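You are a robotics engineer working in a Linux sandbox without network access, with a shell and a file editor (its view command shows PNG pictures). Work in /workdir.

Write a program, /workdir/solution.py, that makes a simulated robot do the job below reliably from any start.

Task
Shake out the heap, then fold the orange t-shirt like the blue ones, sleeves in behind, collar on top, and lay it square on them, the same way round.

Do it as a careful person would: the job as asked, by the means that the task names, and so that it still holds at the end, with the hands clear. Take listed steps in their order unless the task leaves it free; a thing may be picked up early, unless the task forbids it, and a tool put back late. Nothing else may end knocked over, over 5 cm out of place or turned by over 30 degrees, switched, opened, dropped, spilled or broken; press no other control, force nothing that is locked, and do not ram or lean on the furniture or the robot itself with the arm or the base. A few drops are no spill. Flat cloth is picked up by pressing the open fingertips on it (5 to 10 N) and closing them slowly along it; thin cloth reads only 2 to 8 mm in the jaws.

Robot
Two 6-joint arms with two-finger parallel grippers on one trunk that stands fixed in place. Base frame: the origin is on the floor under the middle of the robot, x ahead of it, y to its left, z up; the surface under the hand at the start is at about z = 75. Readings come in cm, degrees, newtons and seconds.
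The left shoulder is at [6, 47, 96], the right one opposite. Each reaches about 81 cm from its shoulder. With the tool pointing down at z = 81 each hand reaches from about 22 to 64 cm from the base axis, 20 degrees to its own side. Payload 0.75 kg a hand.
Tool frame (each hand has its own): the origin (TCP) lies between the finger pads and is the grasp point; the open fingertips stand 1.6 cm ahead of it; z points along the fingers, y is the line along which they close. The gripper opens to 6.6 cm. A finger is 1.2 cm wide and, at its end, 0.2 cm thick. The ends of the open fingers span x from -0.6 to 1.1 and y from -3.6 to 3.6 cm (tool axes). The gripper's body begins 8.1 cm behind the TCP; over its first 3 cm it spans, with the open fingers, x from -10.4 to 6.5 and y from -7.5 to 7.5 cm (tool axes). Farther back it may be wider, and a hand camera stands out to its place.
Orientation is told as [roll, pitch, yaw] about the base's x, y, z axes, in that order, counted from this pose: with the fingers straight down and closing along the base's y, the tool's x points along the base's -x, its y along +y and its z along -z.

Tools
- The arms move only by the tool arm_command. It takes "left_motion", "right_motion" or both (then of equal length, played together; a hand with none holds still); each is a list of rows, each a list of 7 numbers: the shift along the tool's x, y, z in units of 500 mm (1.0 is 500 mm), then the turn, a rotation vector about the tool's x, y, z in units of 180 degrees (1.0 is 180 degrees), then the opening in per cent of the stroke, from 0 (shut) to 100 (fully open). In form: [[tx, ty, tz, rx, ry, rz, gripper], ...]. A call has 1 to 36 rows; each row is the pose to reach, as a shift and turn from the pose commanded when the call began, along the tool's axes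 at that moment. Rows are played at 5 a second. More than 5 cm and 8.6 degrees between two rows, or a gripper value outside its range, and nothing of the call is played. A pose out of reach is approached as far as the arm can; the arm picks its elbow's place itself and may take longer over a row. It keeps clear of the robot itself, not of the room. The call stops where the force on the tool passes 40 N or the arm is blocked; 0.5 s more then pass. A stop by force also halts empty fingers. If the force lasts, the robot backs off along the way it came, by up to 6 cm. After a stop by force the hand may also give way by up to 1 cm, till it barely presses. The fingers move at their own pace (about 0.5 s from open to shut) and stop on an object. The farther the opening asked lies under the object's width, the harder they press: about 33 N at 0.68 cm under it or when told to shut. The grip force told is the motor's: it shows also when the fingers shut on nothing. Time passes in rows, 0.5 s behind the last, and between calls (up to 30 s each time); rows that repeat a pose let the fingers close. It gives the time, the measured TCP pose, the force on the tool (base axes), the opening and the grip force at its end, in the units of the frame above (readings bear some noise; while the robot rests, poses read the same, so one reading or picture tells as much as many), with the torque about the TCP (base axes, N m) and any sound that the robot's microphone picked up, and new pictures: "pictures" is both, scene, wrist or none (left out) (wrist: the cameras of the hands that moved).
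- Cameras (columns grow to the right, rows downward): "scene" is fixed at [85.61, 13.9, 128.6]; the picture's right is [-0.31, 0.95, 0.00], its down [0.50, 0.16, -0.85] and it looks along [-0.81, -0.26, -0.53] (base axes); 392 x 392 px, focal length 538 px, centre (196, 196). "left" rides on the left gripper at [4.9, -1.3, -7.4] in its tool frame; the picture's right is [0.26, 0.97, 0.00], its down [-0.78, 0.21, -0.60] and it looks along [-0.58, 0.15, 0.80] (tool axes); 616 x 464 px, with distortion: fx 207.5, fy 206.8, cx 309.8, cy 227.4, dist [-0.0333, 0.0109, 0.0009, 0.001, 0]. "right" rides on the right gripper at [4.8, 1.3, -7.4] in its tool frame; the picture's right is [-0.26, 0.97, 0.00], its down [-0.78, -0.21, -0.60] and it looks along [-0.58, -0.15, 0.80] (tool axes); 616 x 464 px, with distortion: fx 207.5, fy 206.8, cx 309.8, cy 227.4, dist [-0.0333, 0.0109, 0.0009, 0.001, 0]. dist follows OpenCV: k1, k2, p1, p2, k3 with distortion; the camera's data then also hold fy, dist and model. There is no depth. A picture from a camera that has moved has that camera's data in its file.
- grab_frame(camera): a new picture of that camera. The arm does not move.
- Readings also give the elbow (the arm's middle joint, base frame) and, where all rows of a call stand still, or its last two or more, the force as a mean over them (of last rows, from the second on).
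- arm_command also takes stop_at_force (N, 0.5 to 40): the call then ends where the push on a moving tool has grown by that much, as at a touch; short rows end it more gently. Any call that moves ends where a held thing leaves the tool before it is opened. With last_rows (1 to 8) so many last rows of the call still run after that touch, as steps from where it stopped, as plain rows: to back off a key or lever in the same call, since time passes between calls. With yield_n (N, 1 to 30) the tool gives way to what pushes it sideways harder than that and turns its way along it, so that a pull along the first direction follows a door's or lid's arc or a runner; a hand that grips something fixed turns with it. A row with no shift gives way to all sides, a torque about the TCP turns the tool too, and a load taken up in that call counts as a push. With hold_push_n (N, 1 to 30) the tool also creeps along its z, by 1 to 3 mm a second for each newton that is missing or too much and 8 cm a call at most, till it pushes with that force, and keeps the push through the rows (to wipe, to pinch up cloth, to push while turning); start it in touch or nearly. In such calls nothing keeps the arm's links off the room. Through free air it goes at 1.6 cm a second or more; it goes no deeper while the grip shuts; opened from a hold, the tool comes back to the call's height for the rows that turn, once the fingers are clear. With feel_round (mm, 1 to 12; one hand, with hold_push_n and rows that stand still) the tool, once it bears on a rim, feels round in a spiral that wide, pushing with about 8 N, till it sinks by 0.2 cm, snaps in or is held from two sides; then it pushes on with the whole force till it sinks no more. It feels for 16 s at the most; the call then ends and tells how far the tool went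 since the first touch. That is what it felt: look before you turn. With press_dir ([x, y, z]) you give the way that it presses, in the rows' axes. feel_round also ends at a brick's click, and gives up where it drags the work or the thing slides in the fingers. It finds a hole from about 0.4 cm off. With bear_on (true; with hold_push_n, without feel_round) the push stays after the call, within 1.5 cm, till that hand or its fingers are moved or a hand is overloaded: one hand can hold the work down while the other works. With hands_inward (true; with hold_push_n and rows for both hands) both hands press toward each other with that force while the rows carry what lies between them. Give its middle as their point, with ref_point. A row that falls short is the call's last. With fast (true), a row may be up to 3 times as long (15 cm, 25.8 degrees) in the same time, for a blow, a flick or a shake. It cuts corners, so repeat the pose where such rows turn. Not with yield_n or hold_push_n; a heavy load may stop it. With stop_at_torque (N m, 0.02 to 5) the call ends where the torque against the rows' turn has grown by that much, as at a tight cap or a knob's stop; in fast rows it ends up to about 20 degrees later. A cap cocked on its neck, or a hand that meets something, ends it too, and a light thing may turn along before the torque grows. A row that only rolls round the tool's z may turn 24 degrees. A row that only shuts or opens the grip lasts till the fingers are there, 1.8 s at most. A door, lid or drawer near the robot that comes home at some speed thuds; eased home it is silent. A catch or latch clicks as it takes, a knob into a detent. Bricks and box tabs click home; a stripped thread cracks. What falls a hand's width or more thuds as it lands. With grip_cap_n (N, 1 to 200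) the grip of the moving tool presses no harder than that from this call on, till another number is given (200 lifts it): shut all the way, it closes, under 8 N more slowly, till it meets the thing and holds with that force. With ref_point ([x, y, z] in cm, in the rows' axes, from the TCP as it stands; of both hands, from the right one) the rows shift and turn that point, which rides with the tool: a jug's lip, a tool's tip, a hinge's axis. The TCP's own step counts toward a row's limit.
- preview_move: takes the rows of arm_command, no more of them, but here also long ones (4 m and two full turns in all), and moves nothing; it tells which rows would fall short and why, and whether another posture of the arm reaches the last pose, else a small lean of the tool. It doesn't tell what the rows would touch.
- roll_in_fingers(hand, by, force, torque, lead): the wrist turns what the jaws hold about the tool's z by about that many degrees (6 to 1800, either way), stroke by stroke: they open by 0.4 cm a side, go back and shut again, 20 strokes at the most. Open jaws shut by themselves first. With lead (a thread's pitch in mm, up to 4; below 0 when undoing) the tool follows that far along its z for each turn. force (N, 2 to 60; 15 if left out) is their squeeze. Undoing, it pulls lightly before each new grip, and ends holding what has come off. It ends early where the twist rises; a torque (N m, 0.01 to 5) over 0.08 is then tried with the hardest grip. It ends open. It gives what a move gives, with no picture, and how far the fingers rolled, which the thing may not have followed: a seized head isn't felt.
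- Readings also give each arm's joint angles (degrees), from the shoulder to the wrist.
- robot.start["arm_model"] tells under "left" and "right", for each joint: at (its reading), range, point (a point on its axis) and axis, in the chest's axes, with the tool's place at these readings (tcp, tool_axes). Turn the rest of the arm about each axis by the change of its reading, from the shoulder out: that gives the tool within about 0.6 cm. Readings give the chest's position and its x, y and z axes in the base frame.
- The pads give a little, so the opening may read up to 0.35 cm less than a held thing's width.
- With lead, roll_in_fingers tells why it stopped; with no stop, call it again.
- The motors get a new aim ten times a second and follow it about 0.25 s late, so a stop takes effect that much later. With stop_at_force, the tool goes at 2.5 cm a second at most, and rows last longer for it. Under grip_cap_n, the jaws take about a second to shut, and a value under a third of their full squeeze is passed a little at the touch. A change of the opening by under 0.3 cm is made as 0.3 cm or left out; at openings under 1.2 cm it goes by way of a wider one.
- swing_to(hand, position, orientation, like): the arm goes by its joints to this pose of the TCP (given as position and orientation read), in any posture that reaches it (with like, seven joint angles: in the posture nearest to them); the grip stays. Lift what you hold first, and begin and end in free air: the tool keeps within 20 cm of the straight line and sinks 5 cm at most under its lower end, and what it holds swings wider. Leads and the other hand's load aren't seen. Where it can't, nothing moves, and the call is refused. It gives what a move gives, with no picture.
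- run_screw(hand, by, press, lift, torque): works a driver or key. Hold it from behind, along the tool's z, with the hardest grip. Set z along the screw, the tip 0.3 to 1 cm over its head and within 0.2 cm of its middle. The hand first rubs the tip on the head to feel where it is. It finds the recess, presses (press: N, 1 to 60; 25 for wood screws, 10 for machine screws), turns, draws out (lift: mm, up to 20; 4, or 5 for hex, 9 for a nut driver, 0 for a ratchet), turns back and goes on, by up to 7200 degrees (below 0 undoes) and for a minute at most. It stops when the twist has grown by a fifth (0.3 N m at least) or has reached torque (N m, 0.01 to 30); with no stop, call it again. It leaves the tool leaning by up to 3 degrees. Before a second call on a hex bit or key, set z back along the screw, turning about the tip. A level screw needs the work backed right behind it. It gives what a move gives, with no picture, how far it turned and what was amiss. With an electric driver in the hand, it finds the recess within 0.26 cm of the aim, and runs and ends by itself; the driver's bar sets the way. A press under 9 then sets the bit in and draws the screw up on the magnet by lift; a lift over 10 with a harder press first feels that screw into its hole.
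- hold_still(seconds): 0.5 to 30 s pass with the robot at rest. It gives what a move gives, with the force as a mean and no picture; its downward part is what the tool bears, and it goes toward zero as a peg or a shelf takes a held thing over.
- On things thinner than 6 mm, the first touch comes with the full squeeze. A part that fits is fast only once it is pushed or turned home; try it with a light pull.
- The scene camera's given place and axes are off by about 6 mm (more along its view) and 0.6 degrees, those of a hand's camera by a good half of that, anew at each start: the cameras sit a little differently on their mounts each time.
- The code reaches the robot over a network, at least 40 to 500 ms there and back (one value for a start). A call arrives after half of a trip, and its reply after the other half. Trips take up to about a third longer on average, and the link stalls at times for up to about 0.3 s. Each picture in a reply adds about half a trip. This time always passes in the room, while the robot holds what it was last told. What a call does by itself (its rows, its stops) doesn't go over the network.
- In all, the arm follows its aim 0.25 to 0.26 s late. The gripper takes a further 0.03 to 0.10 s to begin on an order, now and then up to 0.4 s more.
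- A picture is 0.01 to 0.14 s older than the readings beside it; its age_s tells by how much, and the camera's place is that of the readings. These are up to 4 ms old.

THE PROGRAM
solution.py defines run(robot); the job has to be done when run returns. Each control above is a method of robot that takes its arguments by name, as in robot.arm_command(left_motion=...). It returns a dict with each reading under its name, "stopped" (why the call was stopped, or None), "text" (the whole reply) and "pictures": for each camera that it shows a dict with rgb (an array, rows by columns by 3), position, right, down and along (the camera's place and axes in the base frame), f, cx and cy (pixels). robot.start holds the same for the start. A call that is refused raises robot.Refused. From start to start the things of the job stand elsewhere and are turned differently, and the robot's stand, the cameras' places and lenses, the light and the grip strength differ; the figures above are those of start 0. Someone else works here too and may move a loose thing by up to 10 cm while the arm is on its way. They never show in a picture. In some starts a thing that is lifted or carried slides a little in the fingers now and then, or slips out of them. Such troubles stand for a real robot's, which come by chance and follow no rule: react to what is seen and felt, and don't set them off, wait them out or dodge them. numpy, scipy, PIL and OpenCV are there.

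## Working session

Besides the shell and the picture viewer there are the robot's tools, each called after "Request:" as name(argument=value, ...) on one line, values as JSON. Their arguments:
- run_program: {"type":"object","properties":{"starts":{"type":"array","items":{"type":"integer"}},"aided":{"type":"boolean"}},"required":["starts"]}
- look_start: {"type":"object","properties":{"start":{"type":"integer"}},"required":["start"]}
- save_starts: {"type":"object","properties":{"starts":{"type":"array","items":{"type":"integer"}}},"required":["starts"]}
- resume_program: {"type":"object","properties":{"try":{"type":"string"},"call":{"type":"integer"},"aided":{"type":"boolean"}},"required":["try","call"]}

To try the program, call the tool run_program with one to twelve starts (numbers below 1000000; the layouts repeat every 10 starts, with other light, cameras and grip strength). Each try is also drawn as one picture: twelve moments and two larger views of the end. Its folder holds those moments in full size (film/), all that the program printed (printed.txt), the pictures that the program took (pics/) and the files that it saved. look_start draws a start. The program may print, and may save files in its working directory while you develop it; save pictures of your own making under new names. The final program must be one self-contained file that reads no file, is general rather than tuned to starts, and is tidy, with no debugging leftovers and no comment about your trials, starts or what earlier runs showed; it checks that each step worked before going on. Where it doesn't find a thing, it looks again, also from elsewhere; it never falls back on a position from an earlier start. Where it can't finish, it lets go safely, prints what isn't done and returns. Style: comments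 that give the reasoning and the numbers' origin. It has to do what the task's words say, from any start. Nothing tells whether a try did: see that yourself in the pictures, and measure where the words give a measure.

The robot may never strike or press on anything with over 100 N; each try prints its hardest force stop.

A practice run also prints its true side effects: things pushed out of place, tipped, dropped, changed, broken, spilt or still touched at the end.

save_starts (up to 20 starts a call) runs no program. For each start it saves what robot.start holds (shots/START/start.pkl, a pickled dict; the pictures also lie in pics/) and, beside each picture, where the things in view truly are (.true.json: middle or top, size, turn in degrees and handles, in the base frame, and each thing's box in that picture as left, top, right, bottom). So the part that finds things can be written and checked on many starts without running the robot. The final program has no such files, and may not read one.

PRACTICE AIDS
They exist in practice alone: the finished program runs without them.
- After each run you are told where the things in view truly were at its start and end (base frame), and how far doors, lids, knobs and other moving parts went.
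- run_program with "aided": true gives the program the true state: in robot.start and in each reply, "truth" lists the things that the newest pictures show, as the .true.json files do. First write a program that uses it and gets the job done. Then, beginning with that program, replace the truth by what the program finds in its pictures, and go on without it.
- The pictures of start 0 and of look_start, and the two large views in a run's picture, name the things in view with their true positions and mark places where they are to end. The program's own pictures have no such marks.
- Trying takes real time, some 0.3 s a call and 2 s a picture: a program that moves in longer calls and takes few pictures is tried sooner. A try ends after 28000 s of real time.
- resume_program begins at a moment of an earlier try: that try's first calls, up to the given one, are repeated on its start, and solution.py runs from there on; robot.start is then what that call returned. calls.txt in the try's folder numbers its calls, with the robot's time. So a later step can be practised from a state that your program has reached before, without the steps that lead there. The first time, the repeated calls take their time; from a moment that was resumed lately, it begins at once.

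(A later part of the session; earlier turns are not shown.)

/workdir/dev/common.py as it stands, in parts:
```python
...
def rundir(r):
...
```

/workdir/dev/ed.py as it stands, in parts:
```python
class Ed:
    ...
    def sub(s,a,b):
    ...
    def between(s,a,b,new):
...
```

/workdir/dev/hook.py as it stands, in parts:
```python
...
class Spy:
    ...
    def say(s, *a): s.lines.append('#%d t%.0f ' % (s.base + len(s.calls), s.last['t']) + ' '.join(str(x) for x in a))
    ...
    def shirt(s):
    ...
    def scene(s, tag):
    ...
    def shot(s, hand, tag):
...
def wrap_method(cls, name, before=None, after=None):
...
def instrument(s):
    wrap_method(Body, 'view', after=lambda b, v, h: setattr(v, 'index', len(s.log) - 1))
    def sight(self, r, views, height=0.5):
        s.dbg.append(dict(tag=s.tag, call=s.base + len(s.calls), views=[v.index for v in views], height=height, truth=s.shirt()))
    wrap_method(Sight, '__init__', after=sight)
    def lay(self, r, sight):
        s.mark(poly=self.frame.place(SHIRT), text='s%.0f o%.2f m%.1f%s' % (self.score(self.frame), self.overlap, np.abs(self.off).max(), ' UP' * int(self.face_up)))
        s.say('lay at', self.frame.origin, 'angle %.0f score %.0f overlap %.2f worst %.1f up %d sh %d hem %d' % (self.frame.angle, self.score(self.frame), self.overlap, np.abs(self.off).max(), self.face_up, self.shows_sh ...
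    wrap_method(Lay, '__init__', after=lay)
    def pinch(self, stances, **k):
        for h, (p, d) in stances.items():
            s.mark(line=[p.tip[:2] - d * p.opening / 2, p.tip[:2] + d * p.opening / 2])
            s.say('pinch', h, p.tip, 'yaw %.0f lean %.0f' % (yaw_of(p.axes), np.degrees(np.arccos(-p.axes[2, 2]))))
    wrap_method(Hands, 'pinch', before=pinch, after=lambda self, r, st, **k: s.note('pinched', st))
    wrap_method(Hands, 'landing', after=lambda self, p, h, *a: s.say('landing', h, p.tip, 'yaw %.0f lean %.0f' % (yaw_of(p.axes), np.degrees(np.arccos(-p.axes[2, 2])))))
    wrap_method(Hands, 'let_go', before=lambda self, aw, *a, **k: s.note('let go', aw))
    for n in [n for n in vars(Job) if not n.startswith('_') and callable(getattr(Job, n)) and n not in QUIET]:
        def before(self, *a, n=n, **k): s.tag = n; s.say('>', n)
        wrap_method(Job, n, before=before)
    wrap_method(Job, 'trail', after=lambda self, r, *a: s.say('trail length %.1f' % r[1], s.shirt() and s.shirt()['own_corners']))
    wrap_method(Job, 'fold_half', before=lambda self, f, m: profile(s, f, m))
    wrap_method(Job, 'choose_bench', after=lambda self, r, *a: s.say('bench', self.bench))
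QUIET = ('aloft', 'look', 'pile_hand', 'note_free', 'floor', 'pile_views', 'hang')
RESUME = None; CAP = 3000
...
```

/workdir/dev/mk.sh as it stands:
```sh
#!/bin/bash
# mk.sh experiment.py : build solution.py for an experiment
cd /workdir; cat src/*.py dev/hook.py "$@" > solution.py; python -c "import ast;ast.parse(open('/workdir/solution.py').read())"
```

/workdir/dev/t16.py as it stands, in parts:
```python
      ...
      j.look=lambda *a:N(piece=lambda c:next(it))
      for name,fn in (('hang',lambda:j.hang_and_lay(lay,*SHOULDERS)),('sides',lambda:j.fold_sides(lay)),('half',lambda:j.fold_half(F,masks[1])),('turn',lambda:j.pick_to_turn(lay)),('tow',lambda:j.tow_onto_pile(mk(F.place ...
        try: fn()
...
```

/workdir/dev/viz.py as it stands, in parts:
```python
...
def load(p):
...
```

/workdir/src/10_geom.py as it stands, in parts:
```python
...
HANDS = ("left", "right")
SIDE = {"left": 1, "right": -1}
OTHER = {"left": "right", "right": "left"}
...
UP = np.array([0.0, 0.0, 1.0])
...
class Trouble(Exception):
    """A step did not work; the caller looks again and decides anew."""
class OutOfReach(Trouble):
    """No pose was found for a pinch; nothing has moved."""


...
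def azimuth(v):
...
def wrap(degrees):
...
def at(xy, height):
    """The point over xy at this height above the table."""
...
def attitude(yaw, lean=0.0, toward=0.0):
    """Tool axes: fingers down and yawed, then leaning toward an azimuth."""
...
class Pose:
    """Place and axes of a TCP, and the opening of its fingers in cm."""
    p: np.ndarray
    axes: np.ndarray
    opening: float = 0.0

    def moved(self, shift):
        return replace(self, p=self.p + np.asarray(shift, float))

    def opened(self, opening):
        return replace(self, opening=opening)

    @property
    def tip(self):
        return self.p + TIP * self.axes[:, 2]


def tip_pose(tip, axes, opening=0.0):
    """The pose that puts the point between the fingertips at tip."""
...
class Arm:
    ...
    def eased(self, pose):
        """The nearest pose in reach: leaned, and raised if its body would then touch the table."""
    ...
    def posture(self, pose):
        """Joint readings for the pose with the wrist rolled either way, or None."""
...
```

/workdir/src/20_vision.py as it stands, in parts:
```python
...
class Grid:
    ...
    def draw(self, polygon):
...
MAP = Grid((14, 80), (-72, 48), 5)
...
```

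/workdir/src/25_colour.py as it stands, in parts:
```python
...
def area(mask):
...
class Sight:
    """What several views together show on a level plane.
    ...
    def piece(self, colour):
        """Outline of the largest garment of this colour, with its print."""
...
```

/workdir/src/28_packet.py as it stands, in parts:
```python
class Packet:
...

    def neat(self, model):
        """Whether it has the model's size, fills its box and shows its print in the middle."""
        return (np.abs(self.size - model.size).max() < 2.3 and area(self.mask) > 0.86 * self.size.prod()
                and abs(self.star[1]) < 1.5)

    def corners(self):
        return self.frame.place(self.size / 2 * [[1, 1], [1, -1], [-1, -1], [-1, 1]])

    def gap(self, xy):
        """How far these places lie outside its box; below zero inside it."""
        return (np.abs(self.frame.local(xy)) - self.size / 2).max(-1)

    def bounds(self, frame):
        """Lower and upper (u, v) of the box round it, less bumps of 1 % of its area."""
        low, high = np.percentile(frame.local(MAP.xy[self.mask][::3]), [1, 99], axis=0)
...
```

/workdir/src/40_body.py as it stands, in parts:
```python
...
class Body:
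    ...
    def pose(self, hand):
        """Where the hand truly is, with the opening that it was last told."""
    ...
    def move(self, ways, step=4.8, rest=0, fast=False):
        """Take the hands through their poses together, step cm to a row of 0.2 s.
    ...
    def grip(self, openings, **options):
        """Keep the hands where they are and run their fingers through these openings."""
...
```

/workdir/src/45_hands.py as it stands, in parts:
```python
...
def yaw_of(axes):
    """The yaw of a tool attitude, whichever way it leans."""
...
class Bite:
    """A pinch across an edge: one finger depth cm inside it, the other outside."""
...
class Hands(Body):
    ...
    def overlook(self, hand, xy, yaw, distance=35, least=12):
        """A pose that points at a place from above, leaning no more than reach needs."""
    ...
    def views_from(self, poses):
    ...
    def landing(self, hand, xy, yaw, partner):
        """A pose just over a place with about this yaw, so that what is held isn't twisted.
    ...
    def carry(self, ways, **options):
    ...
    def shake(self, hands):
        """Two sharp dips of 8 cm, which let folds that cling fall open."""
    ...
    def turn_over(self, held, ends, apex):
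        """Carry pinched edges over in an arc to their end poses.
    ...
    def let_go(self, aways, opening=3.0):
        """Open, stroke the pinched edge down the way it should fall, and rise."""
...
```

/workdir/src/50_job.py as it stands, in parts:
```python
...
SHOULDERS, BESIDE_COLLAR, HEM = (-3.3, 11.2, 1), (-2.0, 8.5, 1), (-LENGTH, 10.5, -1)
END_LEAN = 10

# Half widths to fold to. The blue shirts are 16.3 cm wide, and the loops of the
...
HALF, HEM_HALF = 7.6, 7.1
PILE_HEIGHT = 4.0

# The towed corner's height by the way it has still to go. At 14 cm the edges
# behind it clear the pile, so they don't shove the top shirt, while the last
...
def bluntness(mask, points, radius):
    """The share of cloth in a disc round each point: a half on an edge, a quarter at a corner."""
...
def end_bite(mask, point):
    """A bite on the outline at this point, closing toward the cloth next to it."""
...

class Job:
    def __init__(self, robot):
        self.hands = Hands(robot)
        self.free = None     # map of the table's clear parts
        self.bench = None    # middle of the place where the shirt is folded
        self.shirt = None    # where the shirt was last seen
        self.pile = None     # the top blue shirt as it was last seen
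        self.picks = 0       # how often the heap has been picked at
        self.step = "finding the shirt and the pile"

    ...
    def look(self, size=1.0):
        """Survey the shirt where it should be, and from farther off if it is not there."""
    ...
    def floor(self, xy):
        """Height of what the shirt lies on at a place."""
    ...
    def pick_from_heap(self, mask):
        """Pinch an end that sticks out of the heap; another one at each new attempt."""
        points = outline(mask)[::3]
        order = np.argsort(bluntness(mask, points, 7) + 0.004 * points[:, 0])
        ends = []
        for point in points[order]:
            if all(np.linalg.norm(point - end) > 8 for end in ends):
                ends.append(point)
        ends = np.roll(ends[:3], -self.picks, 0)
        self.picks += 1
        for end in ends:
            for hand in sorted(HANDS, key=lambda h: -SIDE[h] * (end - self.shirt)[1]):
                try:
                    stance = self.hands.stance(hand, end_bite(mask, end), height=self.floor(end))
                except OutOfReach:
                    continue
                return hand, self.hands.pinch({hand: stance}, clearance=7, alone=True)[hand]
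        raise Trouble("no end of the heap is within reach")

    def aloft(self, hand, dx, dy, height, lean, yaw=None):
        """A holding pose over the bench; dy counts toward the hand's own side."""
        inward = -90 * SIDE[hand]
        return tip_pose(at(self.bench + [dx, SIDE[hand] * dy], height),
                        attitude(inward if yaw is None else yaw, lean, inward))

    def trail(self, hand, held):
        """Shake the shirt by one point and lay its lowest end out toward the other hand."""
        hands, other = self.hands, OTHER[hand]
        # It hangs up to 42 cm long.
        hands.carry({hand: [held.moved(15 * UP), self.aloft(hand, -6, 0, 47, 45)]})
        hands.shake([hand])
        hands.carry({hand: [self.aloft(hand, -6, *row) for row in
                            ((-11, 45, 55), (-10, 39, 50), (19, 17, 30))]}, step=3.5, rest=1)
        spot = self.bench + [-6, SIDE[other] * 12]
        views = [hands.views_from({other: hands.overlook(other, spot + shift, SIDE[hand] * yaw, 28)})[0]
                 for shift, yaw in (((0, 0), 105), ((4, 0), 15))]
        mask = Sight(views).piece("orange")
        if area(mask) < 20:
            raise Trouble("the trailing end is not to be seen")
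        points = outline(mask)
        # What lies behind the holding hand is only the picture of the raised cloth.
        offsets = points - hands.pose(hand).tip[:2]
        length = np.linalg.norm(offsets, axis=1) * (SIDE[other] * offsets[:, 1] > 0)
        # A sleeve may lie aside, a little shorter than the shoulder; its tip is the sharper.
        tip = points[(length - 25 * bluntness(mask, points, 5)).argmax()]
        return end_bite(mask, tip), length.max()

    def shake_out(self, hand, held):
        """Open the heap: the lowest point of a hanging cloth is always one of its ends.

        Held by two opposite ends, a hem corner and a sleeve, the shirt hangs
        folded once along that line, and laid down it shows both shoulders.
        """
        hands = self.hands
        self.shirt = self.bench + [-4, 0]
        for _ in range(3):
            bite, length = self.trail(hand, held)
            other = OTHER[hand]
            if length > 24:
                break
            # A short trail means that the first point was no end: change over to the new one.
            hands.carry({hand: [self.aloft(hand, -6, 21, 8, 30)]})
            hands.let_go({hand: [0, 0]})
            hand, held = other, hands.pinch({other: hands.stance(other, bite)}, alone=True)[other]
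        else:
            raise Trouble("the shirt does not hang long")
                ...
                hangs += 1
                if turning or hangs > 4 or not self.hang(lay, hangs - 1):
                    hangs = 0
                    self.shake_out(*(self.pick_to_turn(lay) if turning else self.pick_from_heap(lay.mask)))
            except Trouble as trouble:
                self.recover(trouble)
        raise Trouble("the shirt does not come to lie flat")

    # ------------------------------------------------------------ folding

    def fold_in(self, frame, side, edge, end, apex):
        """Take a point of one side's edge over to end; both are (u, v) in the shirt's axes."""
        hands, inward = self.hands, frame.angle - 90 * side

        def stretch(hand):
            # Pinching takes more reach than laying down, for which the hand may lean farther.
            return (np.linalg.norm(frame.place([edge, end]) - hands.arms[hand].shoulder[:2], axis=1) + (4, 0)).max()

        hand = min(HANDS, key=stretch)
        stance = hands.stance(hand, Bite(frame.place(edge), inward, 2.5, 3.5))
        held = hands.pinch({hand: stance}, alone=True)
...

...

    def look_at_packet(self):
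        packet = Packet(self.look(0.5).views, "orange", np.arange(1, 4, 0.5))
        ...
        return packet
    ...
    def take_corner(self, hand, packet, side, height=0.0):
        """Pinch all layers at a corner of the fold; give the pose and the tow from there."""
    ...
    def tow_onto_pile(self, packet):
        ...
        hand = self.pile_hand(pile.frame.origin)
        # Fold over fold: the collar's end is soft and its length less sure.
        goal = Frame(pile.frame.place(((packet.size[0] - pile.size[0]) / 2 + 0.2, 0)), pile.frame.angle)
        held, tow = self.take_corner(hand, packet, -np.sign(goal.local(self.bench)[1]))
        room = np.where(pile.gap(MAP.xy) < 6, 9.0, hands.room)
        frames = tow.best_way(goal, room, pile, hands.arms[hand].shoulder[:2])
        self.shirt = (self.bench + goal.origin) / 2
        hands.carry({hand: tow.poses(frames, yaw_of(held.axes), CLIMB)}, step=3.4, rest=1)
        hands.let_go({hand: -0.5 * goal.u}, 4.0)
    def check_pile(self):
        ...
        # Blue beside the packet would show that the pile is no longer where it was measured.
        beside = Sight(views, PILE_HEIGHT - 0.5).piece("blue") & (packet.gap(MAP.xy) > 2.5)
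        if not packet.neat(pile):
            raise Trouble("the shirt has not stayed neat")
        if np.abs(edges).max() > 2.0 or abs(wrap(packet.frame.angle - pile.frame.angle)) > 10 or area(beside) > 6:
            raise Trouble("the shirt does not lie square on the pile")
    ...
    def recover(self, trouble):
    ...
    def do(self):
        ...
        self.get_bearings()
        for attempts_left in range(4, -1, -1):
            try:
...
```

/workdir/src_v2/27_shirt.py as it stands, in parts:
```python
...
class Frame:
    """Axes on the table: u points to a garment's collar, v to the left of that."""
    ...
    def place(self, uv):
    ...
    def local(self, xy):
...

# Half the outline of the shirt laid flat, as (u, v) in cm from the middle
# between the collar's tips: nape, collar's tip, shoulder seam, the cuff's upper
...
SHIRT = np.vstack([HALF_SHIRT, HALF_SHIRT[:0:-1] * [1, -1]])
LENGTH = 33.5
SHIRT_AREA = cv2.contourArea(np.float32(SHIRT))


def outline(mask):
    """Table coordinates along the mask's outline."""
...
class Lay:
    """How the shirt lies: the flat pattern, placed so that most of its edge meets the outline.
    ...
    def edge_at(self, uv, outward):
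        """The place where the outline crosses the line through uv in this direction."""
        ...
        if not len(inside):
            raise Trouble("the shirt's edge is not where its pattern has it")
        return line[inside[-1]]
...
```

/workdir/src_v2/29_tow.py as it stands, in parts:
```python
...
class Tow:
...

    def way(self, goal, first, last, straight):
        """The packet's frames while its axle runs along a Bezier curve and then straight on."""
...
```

```bash
cd /workdir; python - <<'E'
exec(open('/workdir/dev/ed.py').read())
Ed('src/40_body.py').sub("> 3.5:","> 4.5:")
s=Ed('src/27_shirt.py')
s.between('''    @property
    def flat(self):''',None,'''    def flat(self, slack):
        """The body has to match closely; the sleeves are tubes and may be short by slack."""
        sleeve = np.abs(self.EDGE[:, 1]) > 12.5
        return (self.overlap > 0.89 and np.abs(self.off[~sleeve]).max() < 2.2
                and np.abs(self.off[sleeve]).max() < slack)

    @property
    def centre(self):
        return self.frame.place((-LENGTH / 2, 0))
''')
s.sub('''            raise Trouble("the shirt's edge is not where its pattern has it")''','''            raise OutOfReach("the shirt's edge is not where its pattern has it")''')
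Ed('src/10_geom.py').sub('"""No pose was found for a pinch; nothing has moved."""','"""No place or pose was found for a pinch; nothing has moved."""')
p=Ed('src/28_packet.py')
p.between('''    def neat(self, model):''','''    def corners''','''    def neat(self, model):
        """Whether it has the model's size, fills its box and shows its print in the middle.

        The blue shirts' collars are so rounded that they measure 0.6 cm short.
        """
        return (np.abs(self.size - model.size - (0.6, 0)).max() < 2.2
                and area(self.mask) > 0.86 * self.size.prod() and abs(self.star[1]) < 1.7)

    @property
    def collar_out(self):
        """The collar's end lies 12.3 cm from the print's middle; flipped back, 10 at the most."""
        return self.size[0] / 2 - self.star[0] > 10.9

''')
j=Ed('src/50_job.py')
j.between('''    def aloft(self''','''    # ------------------------------------------------------------ folding''','''    def trail(self, hand, held):
        """Shake the shirt by one point and lay its lowest end out toward the other hand.

        Gives a bite on that end, and its distance from the holding hand.
        """
        hands, other, lane = self.hands, OTHER[hand], self.lane
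        # It hangs up to 42 cm long.
        hands.carry({hand: [held.moved(15 * UP), aloft(hand, lane, 0, 47, 45)]})
        hands.shake([hand])
        hands.carry({hand: [aloft(hand, lane, *row) for row in ((-11, 45, 55), (-10, 39, 50), (19, 17, 30))]},
                    step=3.5, rest=1)
        spot = lane + [0, SIDE[other] * 12]
        views = [hands.views_from({other: hands.overlook(other, spot + shift, SIDE[hand] * yaw, 28)})[0]
                 for shift, yaw in (((0, 0), 105), ((4, 0), 15))]
        mask = Sight(views).piece("orange")
        if area(mask) < 20:
            raise Trouble("the trailing end is not to be seen")
        points = outline(mask)
        # What lies behind the holding hand is only the picture of the raised cloth.
        offsets = points - hands.pose(hand).tip[:2]
        length = np.linalg.norm(offsets, axis=1) * (SIDE[other] * offsets[:, 1] > 0)
        # A sleeve may lie aside, a little shorter than the shoulder; its tip is the sharper.
        tip = points[(length - 25 * bluntness(mask, points, 5)).argmax()]
        return end_bite(mask, tip), length.max()

    def shake_out(self, hand, held):
        """Open the heap: the lowest point of a hanging cloth is always one of its ends.

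        Held by two opposite ends, a hem corner and a sleeve, the shirt hangs
        folded once along that line, and laid down it shows both shoulders.
        """
        hands = self.hands
        self.shirt = self.lane
        for _ in range(3):
            bite, length = self.trail(hand, held)
            other = OTHER[hand]
            if length > 24:
                break
            # A short trail means that the first point was no end: change over to the new one.
            hands.carry({hand: [aloft(hand, self.lane, 19, 6, 30)]})
            hands.let_go({hand: [0, 0]})
            hand, held = self.pinch_end([other, hand], bite)
        else:
            raise Trouble("the shirt does not hang long")
        held = hands.pinch({other: hands.stance(other, bite)})[other]
        hands.carry({other: [held.moved(12 * UP)]})
        # The ends are 41 cm apart, less the two pinches.
        hands.carry({h: [aloft(h, self.bench - [2, 0], 17.5, 33, 45)] for h in HANDS})
        hands.shake(HANDS)
        hands.carry({h: [aloft(h, self.bench + [dx, 0], 17.5, height, 30) for dx, height in
                         ((11, 29), (10, 23), (-13, 3))] for h in HANDS}, step=4, rest=1)
        hands.let_go({h: [0, 2 * SIDE[h]] for h in HANDS}, 4.0)

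    def hang_and_lay(self, lay, centre, u, v, outward):
        """Lift the shirt by two points of its top or bottom edge, shake it and lay it collar away.

        outward is 1 for the shoulders and -1 for the hem.
        """
        hands = self.hands
        edges = sorted((lay.edge_at((u, side * v), (outward, 0)) for side in (1, -1)), key=lambda p: -p[1])
        edges = dict(zip(HANDS, edges))
        inward = lay.frame.angle + 90 + 90 * outward
        stances = {h: hands.stance(h, Bite(edges[h], inward, 2.3, 3.5), edges[OTHER[h]]) for h in HANDS}
        held = hands.pinch(stances)
        self.shirt = centre
        line = held["left"].tip - held["right"].tip
        half = np.linalg.norm(line) / 2
        yaws = {h: yaw_of(held[h].axes) + 90 - azimuth(line) for h in HANDS}
        drop = (LENGTH + u if outward > 0 else -u) - 1.5

        def both(rows):
            return {h: [aloft(h, centre + [dx, 0], half, height, lean, yaws[h]) for dx, height, lean in rows]
                    for h in HANDS}

        hands.carry({h: [held[h].moved(10 * UP)] for h in HANDS})
        hands.carry(both([(-5, drop + 9, 45)]), rest=2)
        hands.shake(HANDS)
        # The low edge touches down just short of its place and is drawn 3 cm, which smooths it.
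        # The hands straighten up on the way: leaning in, they would curl the sleeves under.
        path = [(-2, drop + 6, 30), (-1.5, drop, 25), (0.45 * drop, 0.48 * drop, 10),
                (drop - 3.5, 4, 10), (drop - 0.5, 1.5, 10)]
        hands.carry(both([(outward * (along - LENGTH / 2), *rest) for along, *rest in path]), step=4, rest=1)
        hands.let_go({h: [2 * outward, SIDE[h]] for h in HANDS}, 4.0)

    def hang(self, lay, centre, count):
        """Hang the shirt from an edge that shows and can be reached; tell whether one could.

        A fold that lies in a pinch stays in, so the points change with the count of hangs.
        """
        options = [(lay.shows_shoulders, *points) for points in (SHOULDERS, BESIDE_COLLAR)]
        options = options[::-1] if count == 2 else options
        for shows, *points in [*options, (lay.shows_hem, *HEM)]:
            with contextlib.suppress(OutOfReach):
                if shows and abs(lay.frame.u[0]) > 0.5:
                    self.hang_and_lay(lay, centre, *points)
                    return True
        return False

    def pick_to_turn(self, lay):
        """Pinch the hem's corner of a shirt that lies face up and collar away.

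        Laid collar away by both hands, it would always come face up again.
        Shaken out by the corner across from the hand, it swaps sides.
        """
        corners = {hand: lay.edge_at((2.0 - LENGTH, -12.4 * side), (0, -side)) for hand, side in SIDE.items()}
        hand = min(HANDS, key=lambda h: np.linalg.norm(corners[h] - self.hands.arms[h].shoulder[:2]))
        return self.pinch_end([hand], Bite(corners[hand], lay.frame.angle + 90 * SIDE[hand], 2.5, 3.5))

    def foldable(self, lay):
        """Whether the hands reach all that they will have to take and lay down."""
        try:
            for mask in (lay.mask, MAP.draw(lay.frame.place(SLEEVES_IN))):
                for fold in side_folds(lay.frame, mask):
                    self.plan_fold(lay.frame, fold)
            self.plan_half(lay.frame, MAP.draw(lay.frame.place(STRIP)))
        except OutOfReach:
            return False
        return True

    def spread(self):
        """Bring the shirt to lie flat on the bench, face down and collar away."""
        hangs, turning, aim = 0, False, self.bench
        for _ in range(12):
            lay = Lay(self.look())
            off = lay.centre - self.bench
            away = lay.frame.u[0] > 0.95 and np.linalg.norm(off) < 4.5
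            # A sleeve whose tip is tucked under is worth another hang or two, but no more.
            if away and not lay.face_up and lay.flat(1.5 + 0.6 * max(hangs, 1)) and self.foldable(lay):
                return lay
            if away and hangs and lay.flat(4.0):
                aim = self.bench + np.clip(aim - self.bench - 0.8 * off, -2, 2)
            try:
                turning = away and lay.face_up and lay.shows_hem and not turning
                hangs += 1
                if turning or hangs > 4 or not self.hang(lay, aim, hangs - 1):
                    hangs = 0
                    self.shake_out(*(self.pick_to_turn(lay) if turning else self.pick_from_heap(lay.mask)))
            except Trouble as trouble:
                self.recover(trouble)
        raise Trouble("the shirt does not come to lie flat")

''')
j.between('''        for end in ends:
            for hand in sorted''','''    def trail''','''        for end in ends:
            with contextlib.suppress(OutOfReach):
                return self.pinch_end(sorted(HANDS, key=lambda h: -SIDE[h] * (end - self.shirt)[1]),
                                      end_bite(mask, end))
        raise Trouble("no end of the heap is within reach")

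    def pinch_end(self, choice, bite):
        """Take a bite with the first of these hands that reaches it; give that hand and its pose."""
        for hand in choice:
            with contextlib.suppress(OutOfReach):
                stance = self.hands.stance(hand, bite, height=self.floor(bite.edge))
                return hand, self.hands.pinch({hand: stance}, clearance=7, alone=True)[hand]
        raise OutOfReach(f"no hand can pinch at {np.round(bite.edge)}")

    @property
    def lane(self):
        """Middle of the line across the table on which the shirt is trailed; both hands reach it."""
        return np.array([self.bench[0] - 6, self.bench[1] / 3])

''')
j.between('''    def fold_in(self''','''    def look_at_packet''','''    def plan_fold(self, frame, fold):
        """The hand for a side fold, its stance, and its pose at the end."""
        hands, inward = self.hands, frame.angle - 90 * np.sign(fold.edge[1])
        edge, end = frame.place([fold.edge, fold.end])

        def stretch(hand):
            # Pinching takes more reach than laying down, for which the hand may lean farther.
            return (np.linalg.norm([edge, end] - hands.arms[hand].shoulder[:2], axis=1) + (4, 0)).max()

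        for hand in sorted(HANDS, key=stretch):
            with contextlib.suppress(OutOfReach):
                stance = hands.stance(hand, Bite(edge, inward, 2.5, 3.5))
                last = tip_pose(at(end, 2), stance[0].axes)
                if stretch(hand) < 75 and hands.arms[hand].posture(hands.arms[hand].eased(last)) is not None:
                    return hand, stance, last
        raise OutOfReach(f"no hand can fold from {np.round(edge)} to {np.round(end)}")

    def fold_in(self, frame, fold):
        hands = self.hands
        hand, stance, last = self.plan_fold(frame, fold)
        hands.turn_over(hands.pinch({hand: stance}, alone=True), {hand: last}, fold.apex)
        hands.let_go({hand: -1.5 * np.sign(fold.edge[1]) * frame.v}, 2.0)

    def fold_sides(self, lay):
        """Fold the sleeves and then the hem's corners onto the back; give the strip's outline."""
        mask = lay.mask
        for _ in range(5):
            folds = side_folds(lay.frame, mask)
            if not folds:
                return mask
            for fold in folds:
                try:
                    self.fold_in(lay.frame, fold)
                except Missed as trouble:
                    print(f"Trying again: {trouble}.")
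            mask = self.look().piece("orange")
        raise Trouble("the sides do not stay folded in")

    def plan_half(self, frame, mask):
        """Stances beside the collar, and poses that bring the shoulders square over the hem."""
        hands, points = self.hands, frame.local(MAP.xy[mask])
        (middle, half), (hem_middle, hem_half) = span(points, -16, -4), span(points, -32, -26)
        top, hem = points[:, 0].max(), points[np.abs(points[:, 1] - hem_middle) < 5, 0].min()
        if (abs(middle) > 1.5 or abs(half - HALF) > 1.1 or abs(hem_middle - middle) > 2.5
                or hem_half > half + 1.0 or abs(top - hem - LENGTH) > 2.5):
            raise Trouble("the strip is not straight")
        edges, ends = {}, {}
        for hand, side in SIDE.items():
            v = middle + side * (half - 1.7)
            u = points[np.abs(points[:, 1] - v) < 0.3, 0].max()
            edges[hand] = frame.place((u, v))
            # The fingertips hold the cloth 2.5 cm from its edge.
            ends[hand] = frame.place((hem - OVERHANG + (top - u) + 2.5, v + hem_middle - middle))
        stances, lands = {}, {}
        for hand in HANDS:
            # A bite this deep takes the folded sleeves along.
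            bite = Bite(edges[hand], frame.angle + 180, 4.2, 5.2)
            stances[hand] = hands.stance(hand, bite, edges[OTHER[hand]])
            lands[hand] = hands.landing(hand, ends[hand], yaw_of(stances[hand][0].axes), ends[OTHER[hand]])
        return stances, lands

    def fold_half(self, frame, mask):
        """Lay the shoulders over onto the hem, which brings the collar's front up."""
        stances, lands = self.plan_half(frame, mask)
        self.shirt = frame.place((-0.75 * LENGTH, 0))
        self.hands.turn_over(self.hands.pinch(stances), lands, 12)
        self.hands.let_go({hand: -STROKE_OUT * frame.u for hand in HANDS}, 2.5)

''')
j.sub('''END_LEAN = 10
''','')
j.sub('''PILE_HEIGHT = 4.0
''','''OVERHANG = 1.0      # of the collar's tips over the hem; let go, they slide 1 cm more
STROKE_OUT = 1.5
PILE_HEIGHT = 4.0

# The outlines to be expected with the sleeves folded in, and then the hem's corners too.
SLEEVES_IN = mirror([(0, 4.2), (-1.6, HALF), (-18, HALF), (-LENGTH, 12.4)])
STRIP = mirror([(0, 4.2), (-1.6, HALF), (-LENGTH, HEM_HALF)])
''')
j.sub('''class Job:
''','''def aloft(hand, centre, aside, height, lean, yaw=None):
    """A holding pose, so far to the hand's own side of a place, leaning toward the other hand."""
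    inward = -90 * SIDE[hand]
    return tip_pose(at(centre + [0, SIDE[hand] * aside], height),
                    attitude(inward if yaw is None else yaw, lean, inward))


def span(points, low, high):
    """Middle and half width, along v, of the (u, v) points between these two u."""
    across = points[(points[:, 0] > low) & (points[:, 0] < high), 1]
    if not len(across):
        raise Trouble("the shirt has not stayed flat")
    return (across.max() + across.min()) / 2, np.ptp(across) / 2


@dataclass(frozen=True)
class Fold:
    """A point of a side's edge and where it has to go, as (u, v), and how high on the way."""
    edge: np.ndarray
    end: tuple
    apex: float


def side_folds(frame, mask):
    """The next fold on each side of this outline: its sleeve, or else its hem's corner.

    An edge that lay at v comes to lie at 2 * half - v, and the fold's loop and
    the bite take up some more.
    """
    points, folds = frame.local(outline(mask)), []
    middle, half = span(points, -2 * LENGTH, -24)
    low = points[points[:, 0] < -24]
    for side in (1, -1):
        tip = points[(side * points[:, 1] - 0.1 * points[:, 0]).argmax()]
        if side * tip[1] > 15:
            folds.append(Fold(tip, (tip[0], side * (2 * HALF + 3.1) - tip[1]), 9))
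        # Nearer in, the corner has come over with the sleeve; a pinch would only roll the strip.
        elif half + side * middle > 10:
            # The whole fingertip has to come on the cloth, so 2.5 cm up from the corner.
            corner = low[(side * low[:, 1] - 0.5 * low[:, 0]).argmax()]
            above = low[np.abs(low[:, 0] - corner[0] - 2.5) < 1]
            edge = above[(side * above[:, 1]).argmax()] if len(above) else corner
            across = half - side * middle
            wanted = min(HEM_HALF, 2 * HALF - across) if across <= 10 else HEM_HALF
            folds.append(Fold(edge, (2.8 - LENGTH, side * (2 * wanted + 1.2 - 12.4)), 4))
    return folds


class Job:
''')
j.between('''        # Fold over fold: the collar''','''        room = np.where''','''        # Fold over fold: the collar's end is soft and its length less sure.
        goal = Frame(pile.frame.place(((packet.size[0] - pile.size[0]) / 2 - 0.1, 0)), pile.frame.angle)
        side = -np.sign(goal.local(self.bench)[1])
        held, tow = self.take_corner(hand, packet, side)
        # The fold's other corner drags on the pile's edge, which turns the shirt by 6 degrees.
        goal = tow.turned(goal, -6 * side)
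''')
j.sub('''        beside = Sight(views, PILE_HEIGHT - 0.5).piece("blue") & (packet.gap(MAP.xy) > 2.5)
        if not packet.neat(pile):''','''        sight, gap = Sight(views, PILE_HEIGHT - 0.5), packet.gap(MAP.xy)
        beside = (sight.votes["blue"] >= np.maximum(sight.seen, 2)) & (gap > 2.5) & (gap < 10)
        if not (packet.neat(pile) and packet.collar_out):''')
j.sub('''        if np.abs(edges).max() > 2.0 or abs(wrap(packet.frame.angle - pile.frame.angle)) > 10 or area(beside) > 6:''','''        if np.abs(edges).max() > 2.1 or abs(wrap(packet.frame.angle - pile.frame.angle)) > 9 or area(beside) > 6:''')
j.sub("for attempts_left in range(4, -1, -1):","for attempts_left in reversed(range(ATTEMPTS)):")
j.sub("PILE_HEIGHT = 4.0\n","PILE_HEIGHT = 4.0\nATTEMPTS = 6\n")
s=Ed('src/27_shirt.py')
s.between('''# Half the outline of the shirt laid flat''','''LENGTH = 33.5''','''def mirror(half):
    """A whole outline from its left half."""
    half = np.array(half, float)
    return np.vstack([half, half[::-1] * [1, -1]])


# The outline of the shirt laid flat, as (u, v) in cm from the middle between
# the collar's tips: nape, collar's tip, shoulder seam, the cuff's upper and
# lower corners, armpit, the hem's corner.
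SHIRT = mirror([(-1.5, 2.0), (0, 4.2), (-3.1, 10.8), (-9.3, 20.3), (-15.4, 16.3), (-14.0, 12.4), (-33.5, 12.4)])
''')
s.sub("SHIRT_AREA = cv2.contourArea(np.float32(SHIRT))\n","")
t=Ed('src/29_tow.py')
t.sub('''    def way(self, goal''','''    def turned(self, frame, degrees):
        """The packet's frame, turned about the pinch."""
        angle = frame.angle + degrees
        return Frame(frame.place(self.pinch) - Frame(np.zeros(2), angle).place(self.pinch), angle)

    def way(self, goal''')
h=Ed('dev/hook.py')
h.sub("QUIET = ('aloft', 'look',","QUIET = ('plan_fold', 'plan_half', 'foldable', 'pinch_end', 'look',")
h.sub("    wrap_method(Hands, 'landing', after=lambda self, p, h, *a: s.say('landing', h, p.tip, 'yaw %.0f lean %.0f' % (yaw_of(p.axes), np.degrees(np.arccos(-p.axes[2, 2])))))\n","    wrap_method(Job, 'foldable', after=lambda self, r, *a: r or s.say('PRINT not foldable'))\n")
t=Ed('dev/t16.py')
t.sub("j.hang_and_lay(lay,*SHOULDERS)","j.hang_and_lay(lay,j.bench,*SHOULDERS)")
t.sub("      for name,fn in","      if not j.foldable(lay): out.append('!!unfoldable')\n      for name,fn in")
E
grep -n "SHIRT_AREA\|HALF_SHIRT" src/* dev/hook.py dev/carry.py; time python dev/t16.py "[1,3,4,9]" "[(0,0,0),(1.2,-1,4),(-1.2,1,-4),(1.7,-.5,-3)]" v | cut -c1-330
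```

```text
1 [42.  0.] (0, 0, 0) P l-90/10 r90/10 | L l-90/10 z2 r90/10 z2 | P l-0/0 | L l0/17 z2 | P r-0/0 | L r-0/17 z2 | P l-0/0 | L l0/0 z2 | P r-0/0 | L r-0/0 z2 | P l-90/40 r90/40 | L l-90/30 z3 r90/30 z3 | P l-135/30 | P r105/15 | L r-67/0 z6
1 [42.  0.] (1.2, -1, 4) P l-86/15 r94/15 | L l-90/10 z2 r90/10 z2 | P l4/0 | L l4/23 z2 | P r4/0 | L r4/16 z2 | P l4/0 | L l4/0 z2 | P r4/0 | L r4/0 z2 | P l-71/35 r79/35 | L l-81/30 z3 r79/35 z3 | P r4/5 | P r109/10 | L r-67/0 z6
1 [42.  0.] (-1.2, 1, -4) P l-94/5 r86/5 | L l-90/10 z2 r90/10 z2 | P l-4/0 | L l-4/11 z2 | P r-4/0 | L r-4/19 z2 | P l-4/0 | L l-4/0 z2 | P r-4/5 | L r-4/5 z2 | P l-94/35 r86/35 | L l-94/30 z3 r96/35 z3 | P l-4/0 | P r101/20 | L r-67/0 z6
1 [42.  0.] (1.7, -0.5, -3) P l-93/25 r87/15 | L l-90/10 z2 r90/10 z2 | P l-3/0 | L l-3/20 z2 | P r-3/0 | L r-3/20 z2 | P l-3/0 | L l-3/0 z2 | P r-3/0 | L r-3/0 z2 | P l-78/40 r72/35 | L l-78/35 z3 r72/35 z4 | P l-18/15 | P r102/20 | L r-67/0 z6
3 [38.5 -4. ] (0, 0, 0) P l-90/10 r90/5 | L l-90/10 z2 r90/10 z2 | P l-0/0 | L l0/20 z2 | P r-0/0 | L r-0/3 z2 | P l-0/10 | L l0/10 z2 | P r-0/10 | L r-0/10 z2 | P l-90/35 r90/35 | L l-90/30 z5 r90/30 z5 | P r-0/5 | P r105/0 | L r-61/0 z6
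3 [38.5 -4. ] (1.2, -1, 4) P l-86/15 r94/5 | L l-90/10 z2 r90/10 z2 | P l4/0 | L l4/26 z2 | P r4/0 | L r4/2 z2 | P l4/10 | L l4/10 z2 | P r4/0 | L r4/0 z2 | P l-86/35 r94/35 | L l-86/30 z5 r104/35 z3 | P r4/5 | P r109/0 | L r-61/0 z6
3 [38.5 -4. ] (-1.2, 1, -4) P l-94/5 r86/5 | L l-90/10 z2 r90/10 z2 | P l-4/0 | L l-4/14 z2 | P r-4/0 | L r-4/5 z2 | P l-4/10 | L l-4/10 z2 | P r-4/20 | L r-4/20 z2 | P l-94/35 r86/35 | L l-94/30 z5 r83/31 z4 | P r146/20 | P r101/0 | L r-61/0 z6
3 [38.5 -4. ] (1.7, -0.5, -3) P l-93/20 r87/5 | L l-90/10 z2 r90/10 z2 | P l-3/0 | L l-3/23 z2 | P r-3/0 | L r-3/6 z2 | P l-3/0 | L l-3/0 z2 | P r-3/5 | L r-3/5 z2 | P l-78/35 r87/30 | L l-98/30 z3 r84/32 z3 | P r-3/5 | P r102/0 | L r-61/0 z6
4 [39.5 -3. ] (0, 0, 0) P l-90/10 r90/5 | L l-90/10 z2 r90/10 z2 | P l-0/0 | L l0/19 z2 | P r-0/0 | L r-0/7 z2 | P l-0/5 | L l0/5 z2 | P r-0/5 | L r-0/5 z2 | P l-90/35 r90/35 | L l-87/32 z3 r87/32 z3 | P r-0/0 | P r105/0 | L r-64/0 z6
4 [39.5 -3. ] (1.2, -1, 4) P l-86/15 r94/5 | L l-90/10 z2 r90/10 z2 | P l4/0 | L l4/25 z2 | P r4/0 | L r4/6 z2 | P l4/5 | L l4/5 z2 | P r4/0 | L r4/0 z2 | P l-86/40 r94/35 | L l-83/31 z3 r94/30 z3 | P r4/0 | P r109/0 | L r-64/0 z6
4 [39.5 -3. ] (-1.2, 1, -4) P l-94/5 r86/5 | L l-90/10 z2 r90/10 z2 | P l-4/0 | L l-4/13 z2 | P r-4/0 | L r-4/8 z2 | P l-4/5 | L l-4/5 z2 | P r-4/15 | L r-4/15 z2 | P l-94/35 r86/35 | L l-94/30 z5 r86/30 z5 | P l-139/25 | P r101/5 | L r-64/0 z6
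4 [39.5 -3. ] (1.7, -0.5, -3) !!unfoldable | P l-93/20 r87/5 | L l-90/10 z2 r90/10 z2 | P l-3/0 | L l-3/22 z2 | P r-3/0 | L r-3/10 z2 | P l-3/0 | L l-3/0 z2 | P r-3/0 | L r-3/0 z2 | !!half the left hand cannot pinch at [58.  2.] | P r12/10 | P r102/5 | L r-64/0 z6
9 [ 37. -11.] (0, 0, 0) P l-90/20 r90/5 | L l-90/13 z1 r90/10 z2 | P l-0/0 | L l0/34 z2 | P r-0/0 | L r-0/0 z2 | P r-0/15 | L r-0/15 z2 | P r-0/15 | L r-0/15 z2 | P l-75/40 r90/35 | L l-81/36 z4 r90/30 z5 | P r-0/15 | P r105/0 | L r-60/0 z6
9 [ 37. -11.] (1.2, -1, 4) P l-86/25 r94/5 | L l-90/13 z1 r90/10 z2 | P r4/35 | L r4/35 z2 | P r4/0 | L r4/0 z2 | P r4/15 | L r4/15 z2 | P r4/5 | L r4/5 z2 | P l-56/40 r94/35 | L l-53/30 z6 r94/30 z5 | P r4/15 | P r109/0 | L r-60/0 z6
9 [ 37. -11.] (-1.2, 1, -4) P l-94/20 r86/5 | L l-90/13 z1 r90/10 z2 | P l-4/0 | L l-4/27 z2 | P r-4/0 | L r-4/0 z2 | P l-4/20 | L l-4/20 z2 | P r-4/25 | L r-4/25 z2 | P l-79/35 r86/35 | L l-73/34 z3 r96/35 z6 | P r-4/15 | P r101/0 | L r-60/0 z6
9 [ 37. -11.] (1.7, -0.5, -3) !!hang the left hand cannot pinch at [53. -0.] | P l-3/0 | L l-3/37 z2 | P r-3/0 | L r-3/0 z2 | P r-3/5 | L r-3/5 z2 | P r-3/10 | L r-3/10 z2 | !!half the left hand cannot pinch at [56. -6.] | P r-3/5 | P r102/0 | L r-60/0 z6
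real	0m51.709s
user	0m51.235s
sys	0m0.136s
```

```bash
cd /workdir; cat > dev/z1.py <<'E'
RESUME=('036_start30',132)
def experiment(s,job):
    h=job.hands; s.shot('right','held'); s.scene('held')
    h.grip({x:[2.5] for x in HANDS}); s.shot('right','open'); s.scene('open')
    h.move({x:[h.pose(x).moved((-1.5,0,1.5))] for x in HANDS},step=3); s.shot('right','stroke'); s.scene('stroke')
    h.move({x:[h.pose(x).moved((0,0,6.5))] for x in HANDS},step=3); s.shot('right','up'); s.scene('up')
E
dev/mk.sh dev/carry.py dev/z1.py; sed -n 128,136p runs/036_start30/calls.txt | cut -c1-150
```

```text
128 238.0 s arm_command
129 239.6 s arm_command
130 241.8 s arm_command
131 243.3 s arm_command
132 248.1 s arm_command
133 253.8 s arm_command
134 255.9 s arm_command
135 258.7 s arm_command
136 259.1 s grab_frame
```

Request:
resume_program(try="036_start30", call=132, aided=true)

```text
start 30: the program ran to its end; ended at 260 s after 11 calls; force stops 0; side effects: none; picture: runs/037_start30/film.png
truly, at the start (base frame, cm): orange t-shirt middle [41.2, -8.8, 77.1], its own corners (two of the hem, then the upper outer ends) [[38.5, -18.5, 75.2], [42.6, -15.2, 77.1], [52.8, -12.7, 75.3], [34.2, -1.7, 75.1]], the middle of its top edge [50.3, -8.3, 75.8], 27% lying open; folded blue t-shirt middle [42.1, -44.4, 78.0], turned -102.0 degrees; folded blue t-shirt middle [41.6, -46.0, 76.0], turned -105.0 degrees; screwdriver middle [59.2, 26.3, 75.8], turned -70.0 degrees; test button middle [65.0, 12.0, 77.0], slid to -0.0 (shut 0.0, open 0.3)
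truly, at the end (base frame, cm): orange t-shirt middle [32.2, 0.8, 76.7], its own corners (two of the hem, then the upper outer ends) [[28.1, -0.1, 76.1], [29.1, 2.9, 75.8], [28.0, -2.5, 77.1], [27.8, -2.8, 76.1]], the middle of its top edge [29.4, 2.0, 79.9], 25% lying open; screwdriver middle [59.2, 26.3, 75.8], turned -70.0 degrees; test button middle [65.0, 12.0, 77.0], slid to -0.0 (shut 0.0, open 0.3); battery tester middle [69.0, 12.0, 76.5], turned -90.0 degrees
truly, parts that move: test button slides from 0 (shut) to 3 (open) mm: -0 at the start, -0 to -0 on the way, -0 at the end; green box lid turns from 0 (shut) to 115 (open) degrees: -0 at the start, -0 to -0 on the way, -0 at the end
real 72 s, robot 259 s, 11 calls, 8 pictures
```

```bash
cd /workdir; python - <<'E'
exec(open('/workdir/dev/common.py').read())
D=pickle.load(open(rundir('-')+'/dbg.pkl','rb'))
a=[e['im'] for e in D if e['tag'].startswith('right')]; b=[cv2.resize(e['im'][150:330,60:276],(360,300),interpolation=cv2.INTER_CUBIC) for e in D if e['tag'].startswith('scene')]
cv2.imwrite('pics/a.png',np.vstack([np.hstack(a),np.hstack(b)]))
E
```

```text
(no output)
```

View /workdir/pics/a.png

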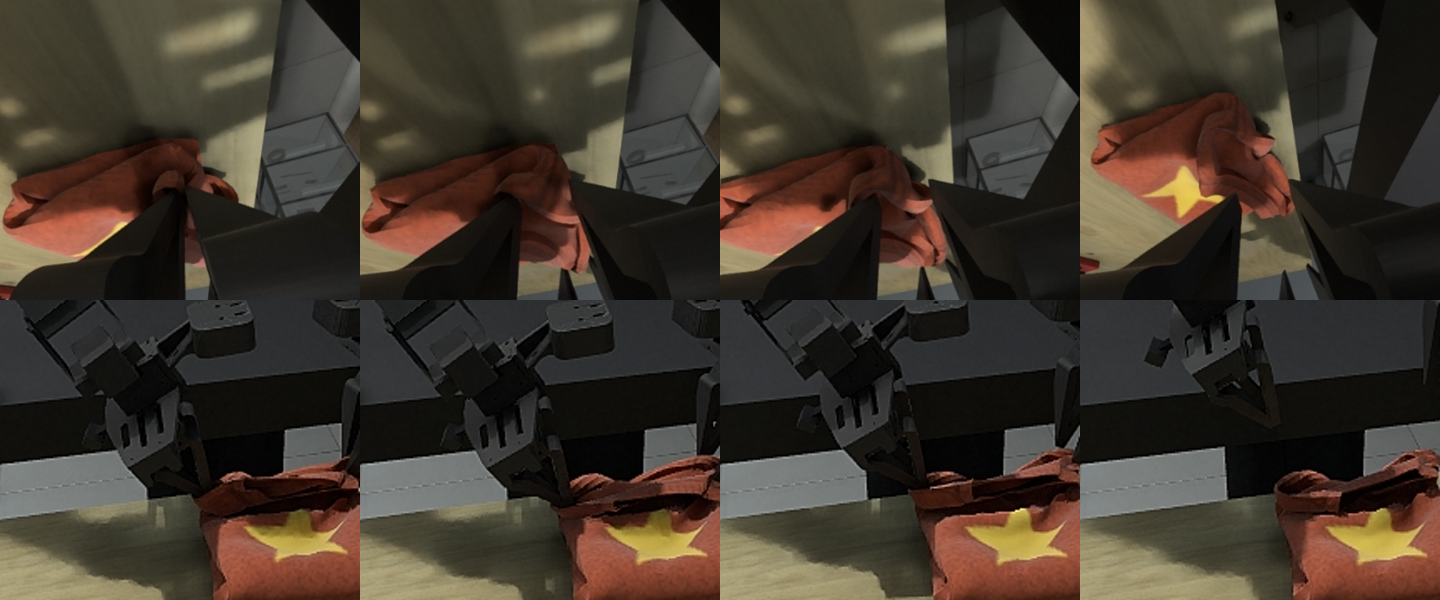

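```bash
cd /workdir; cat > dev/z1.py <<'E'
RESUME=('036_start30',132)
def release(s,job,opening,way):
    h=job.hands; h.grip({x:[opening] for x in HANDS})
    h.move({x:[h.pose(x).moved((dx,0,dz)) for dx,dz in way] for x in HANDS},step=2)
    s.shot('right','up'); s.scene('up'); t=s.shirt(); s.say(t['neck'],t['top_z'],t['corners'],t['centre'])
def experiment(s,job): release(s,job,3.5,[(0,-1.5),(-4.5,-1.5),(-5,6)])
E
dev/mk.sh dev/carry.py dev/z1.py; cat > dev/z1v.py <<'E'
exec(open('/workdir/dev/common.py').read())
ims=[]
for d in sorted(glob.glob('/workdir/runs/*'))[-int(sys.argv[1]):]:
    D=pickle.load(open(d+'/dbg.pkl','rb')); print(open(d+'/log.txt').read().split('\n')[-2][:200])
    a=[e['im'] for e in D if e['tag'].startswith('right')][-1]; b=[cv2.resize(e['im'][150:330,130:346],(360,300),interpolation=cv2.INTER_CUBIC) for e in D if e['tag'].startswith('scene')][-1]
    ims.append(np.vstack([a[60:],b[80:]]))
cv2.imwrite('pics/a.png',np.hstack(ims))
E
```

```text
(no output)
```

Request:
resume_program(try="036_start30", call=132, aided=true)

```text
start 30: the program ran to its end; ended at 255 s after 4 calls; force stops 0; side effects: none; picture: runs/038_start30/film.png
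truly, at the start (base frame, cm): orange t-shirt middle [41.2, -8.8, 77.1], its own corners (two of the hem, then the upper outer ends) [[38.5, -18.5, 75.2], [42.6, -15.2, 77.1], [52.8, -12.7, 75.3], [34.2, -1.7, 75.1]], the middle of its top edge [50.3, -8.3, 75.8], 27% lying open; folded blue t-shirt middle [42.1, -44.4, 78.0], turned -102.0 degrees; folded blue t-shirt middle [41.6, -46.0, 76.0], turned -105.0 degrees; screwdriver middle [59.2, 26.3, 75.8], turned -70.0 degrees; test button middle [65.0, 12.0, 77.0], slid to -0.0 (shut 0.0, open 0.3)
truly, at the end (base frame, cm): orange t-shirt middle [32.1, 0.7, 76.6], its own corners (two of the hem, then the upper outer ends) [[28.2, 0.0, 76.0], [29.1, 2.9, 75.8], [28.0, -2.6, 77.1], [27.7, -2.8, 76.1]], the middle of its top edge [29.3, 1.2, 79.0], 26% lying open; test button middle [65.0, 12.0, 77.0], slid to -0.0 (shut 0.0, open 0.3)
truly, parts that move: test button slides from 0 (shut) to 3 (open) mm: -0 at the start, -0 to -0 on the way, -0 at the end
real 33 s, robot 254 s, 4 calls, 2 pictures
```

```bash
cd /workdir; sed -i 's/^def experiment.*/def experiment(s,job): release(s,job,2.5,[(-3.5,-0.5),(-4,6)])/' dev/z1.py; dev/mk.sh dev/carry.py dev/z1.py
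```

```text
(no output)
```

Request:
resume_program(try="036_start30", call=132, aided=true)

```text
start 30: the program ran to its end; ended at 258 s after 4 calls; force stops 0; side effects: none; picture: runs/039_start30/film.png
truly, at the start (base frame, cm): orange t-shirt middle [41.2, -8.8, 77.1], its own corners (two of the hem, then the upper outer ends) [[38.5, -18.5, 75.2], [42.6, -15.2, 77.1], [52.8, -12.7, 75.3], [34.2, -1.7, 75.1]], the middle of its top edge [50.3, -8.3, 75.8], 27% lying open; folded blue t-shirt middle [42.1, -44.4, 78.0], turned -102.0 degrees; folded blue t-shirt middle [41.6, -46.0, 76.0], turned -105.0 degrees; screwdriver middle [59.2, 26.3, 75.8], turned -70.0 degrees; test button middle [65.0, 12.0, 77.0], slid to -0.0 (shut 0.0, open 0.3)
truly, at the end (base frame, cm): orange t-shirt middle [32.0, 0.8, 76.6], its own corners (two of the hem, then the upper outer ends) [[28.1, 0.0, 76.0], [29.1, 2.9, 75.9], [28.0, -2.6, 77.1], [27.7, -2.8, 76.1]], the middle of its top edge [27.2, 1.4, 79.3], 26% lying open; test button middle [65.0, 12.0, 77.0], slid to -0.0 (shut 0.0, open 0.3)
truly, parts that move: test button slides from 0 (shut) to 3 (open) mm: -0 at the start, -0 to -0 on the way, -0 at the end
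real 49 s, robot 257 s, 4 calls, 2 pictures
```

```bash
cd /workdir; python dev/z1v.py 2
```

```text
#136 t254 [29.3, 1.2, 79.0] 80.1 [[39.0, -6.3, 76.9], [40.1, 8.3, 76.3], [25.2, 8.2, 77.3], [25.4, -6.8, 76.6]] [32.1, 0.7, 76.6]
#136 t257 [27.2, 1.4, 79.3] 80.7 [[39.0, -6.3, 77.0], [40.1, 8.3, 76.3], [23.8, 7.5, 78.3], [25.4, -6.7, 77.1]] [32.0, 0.8, 76.6]
```

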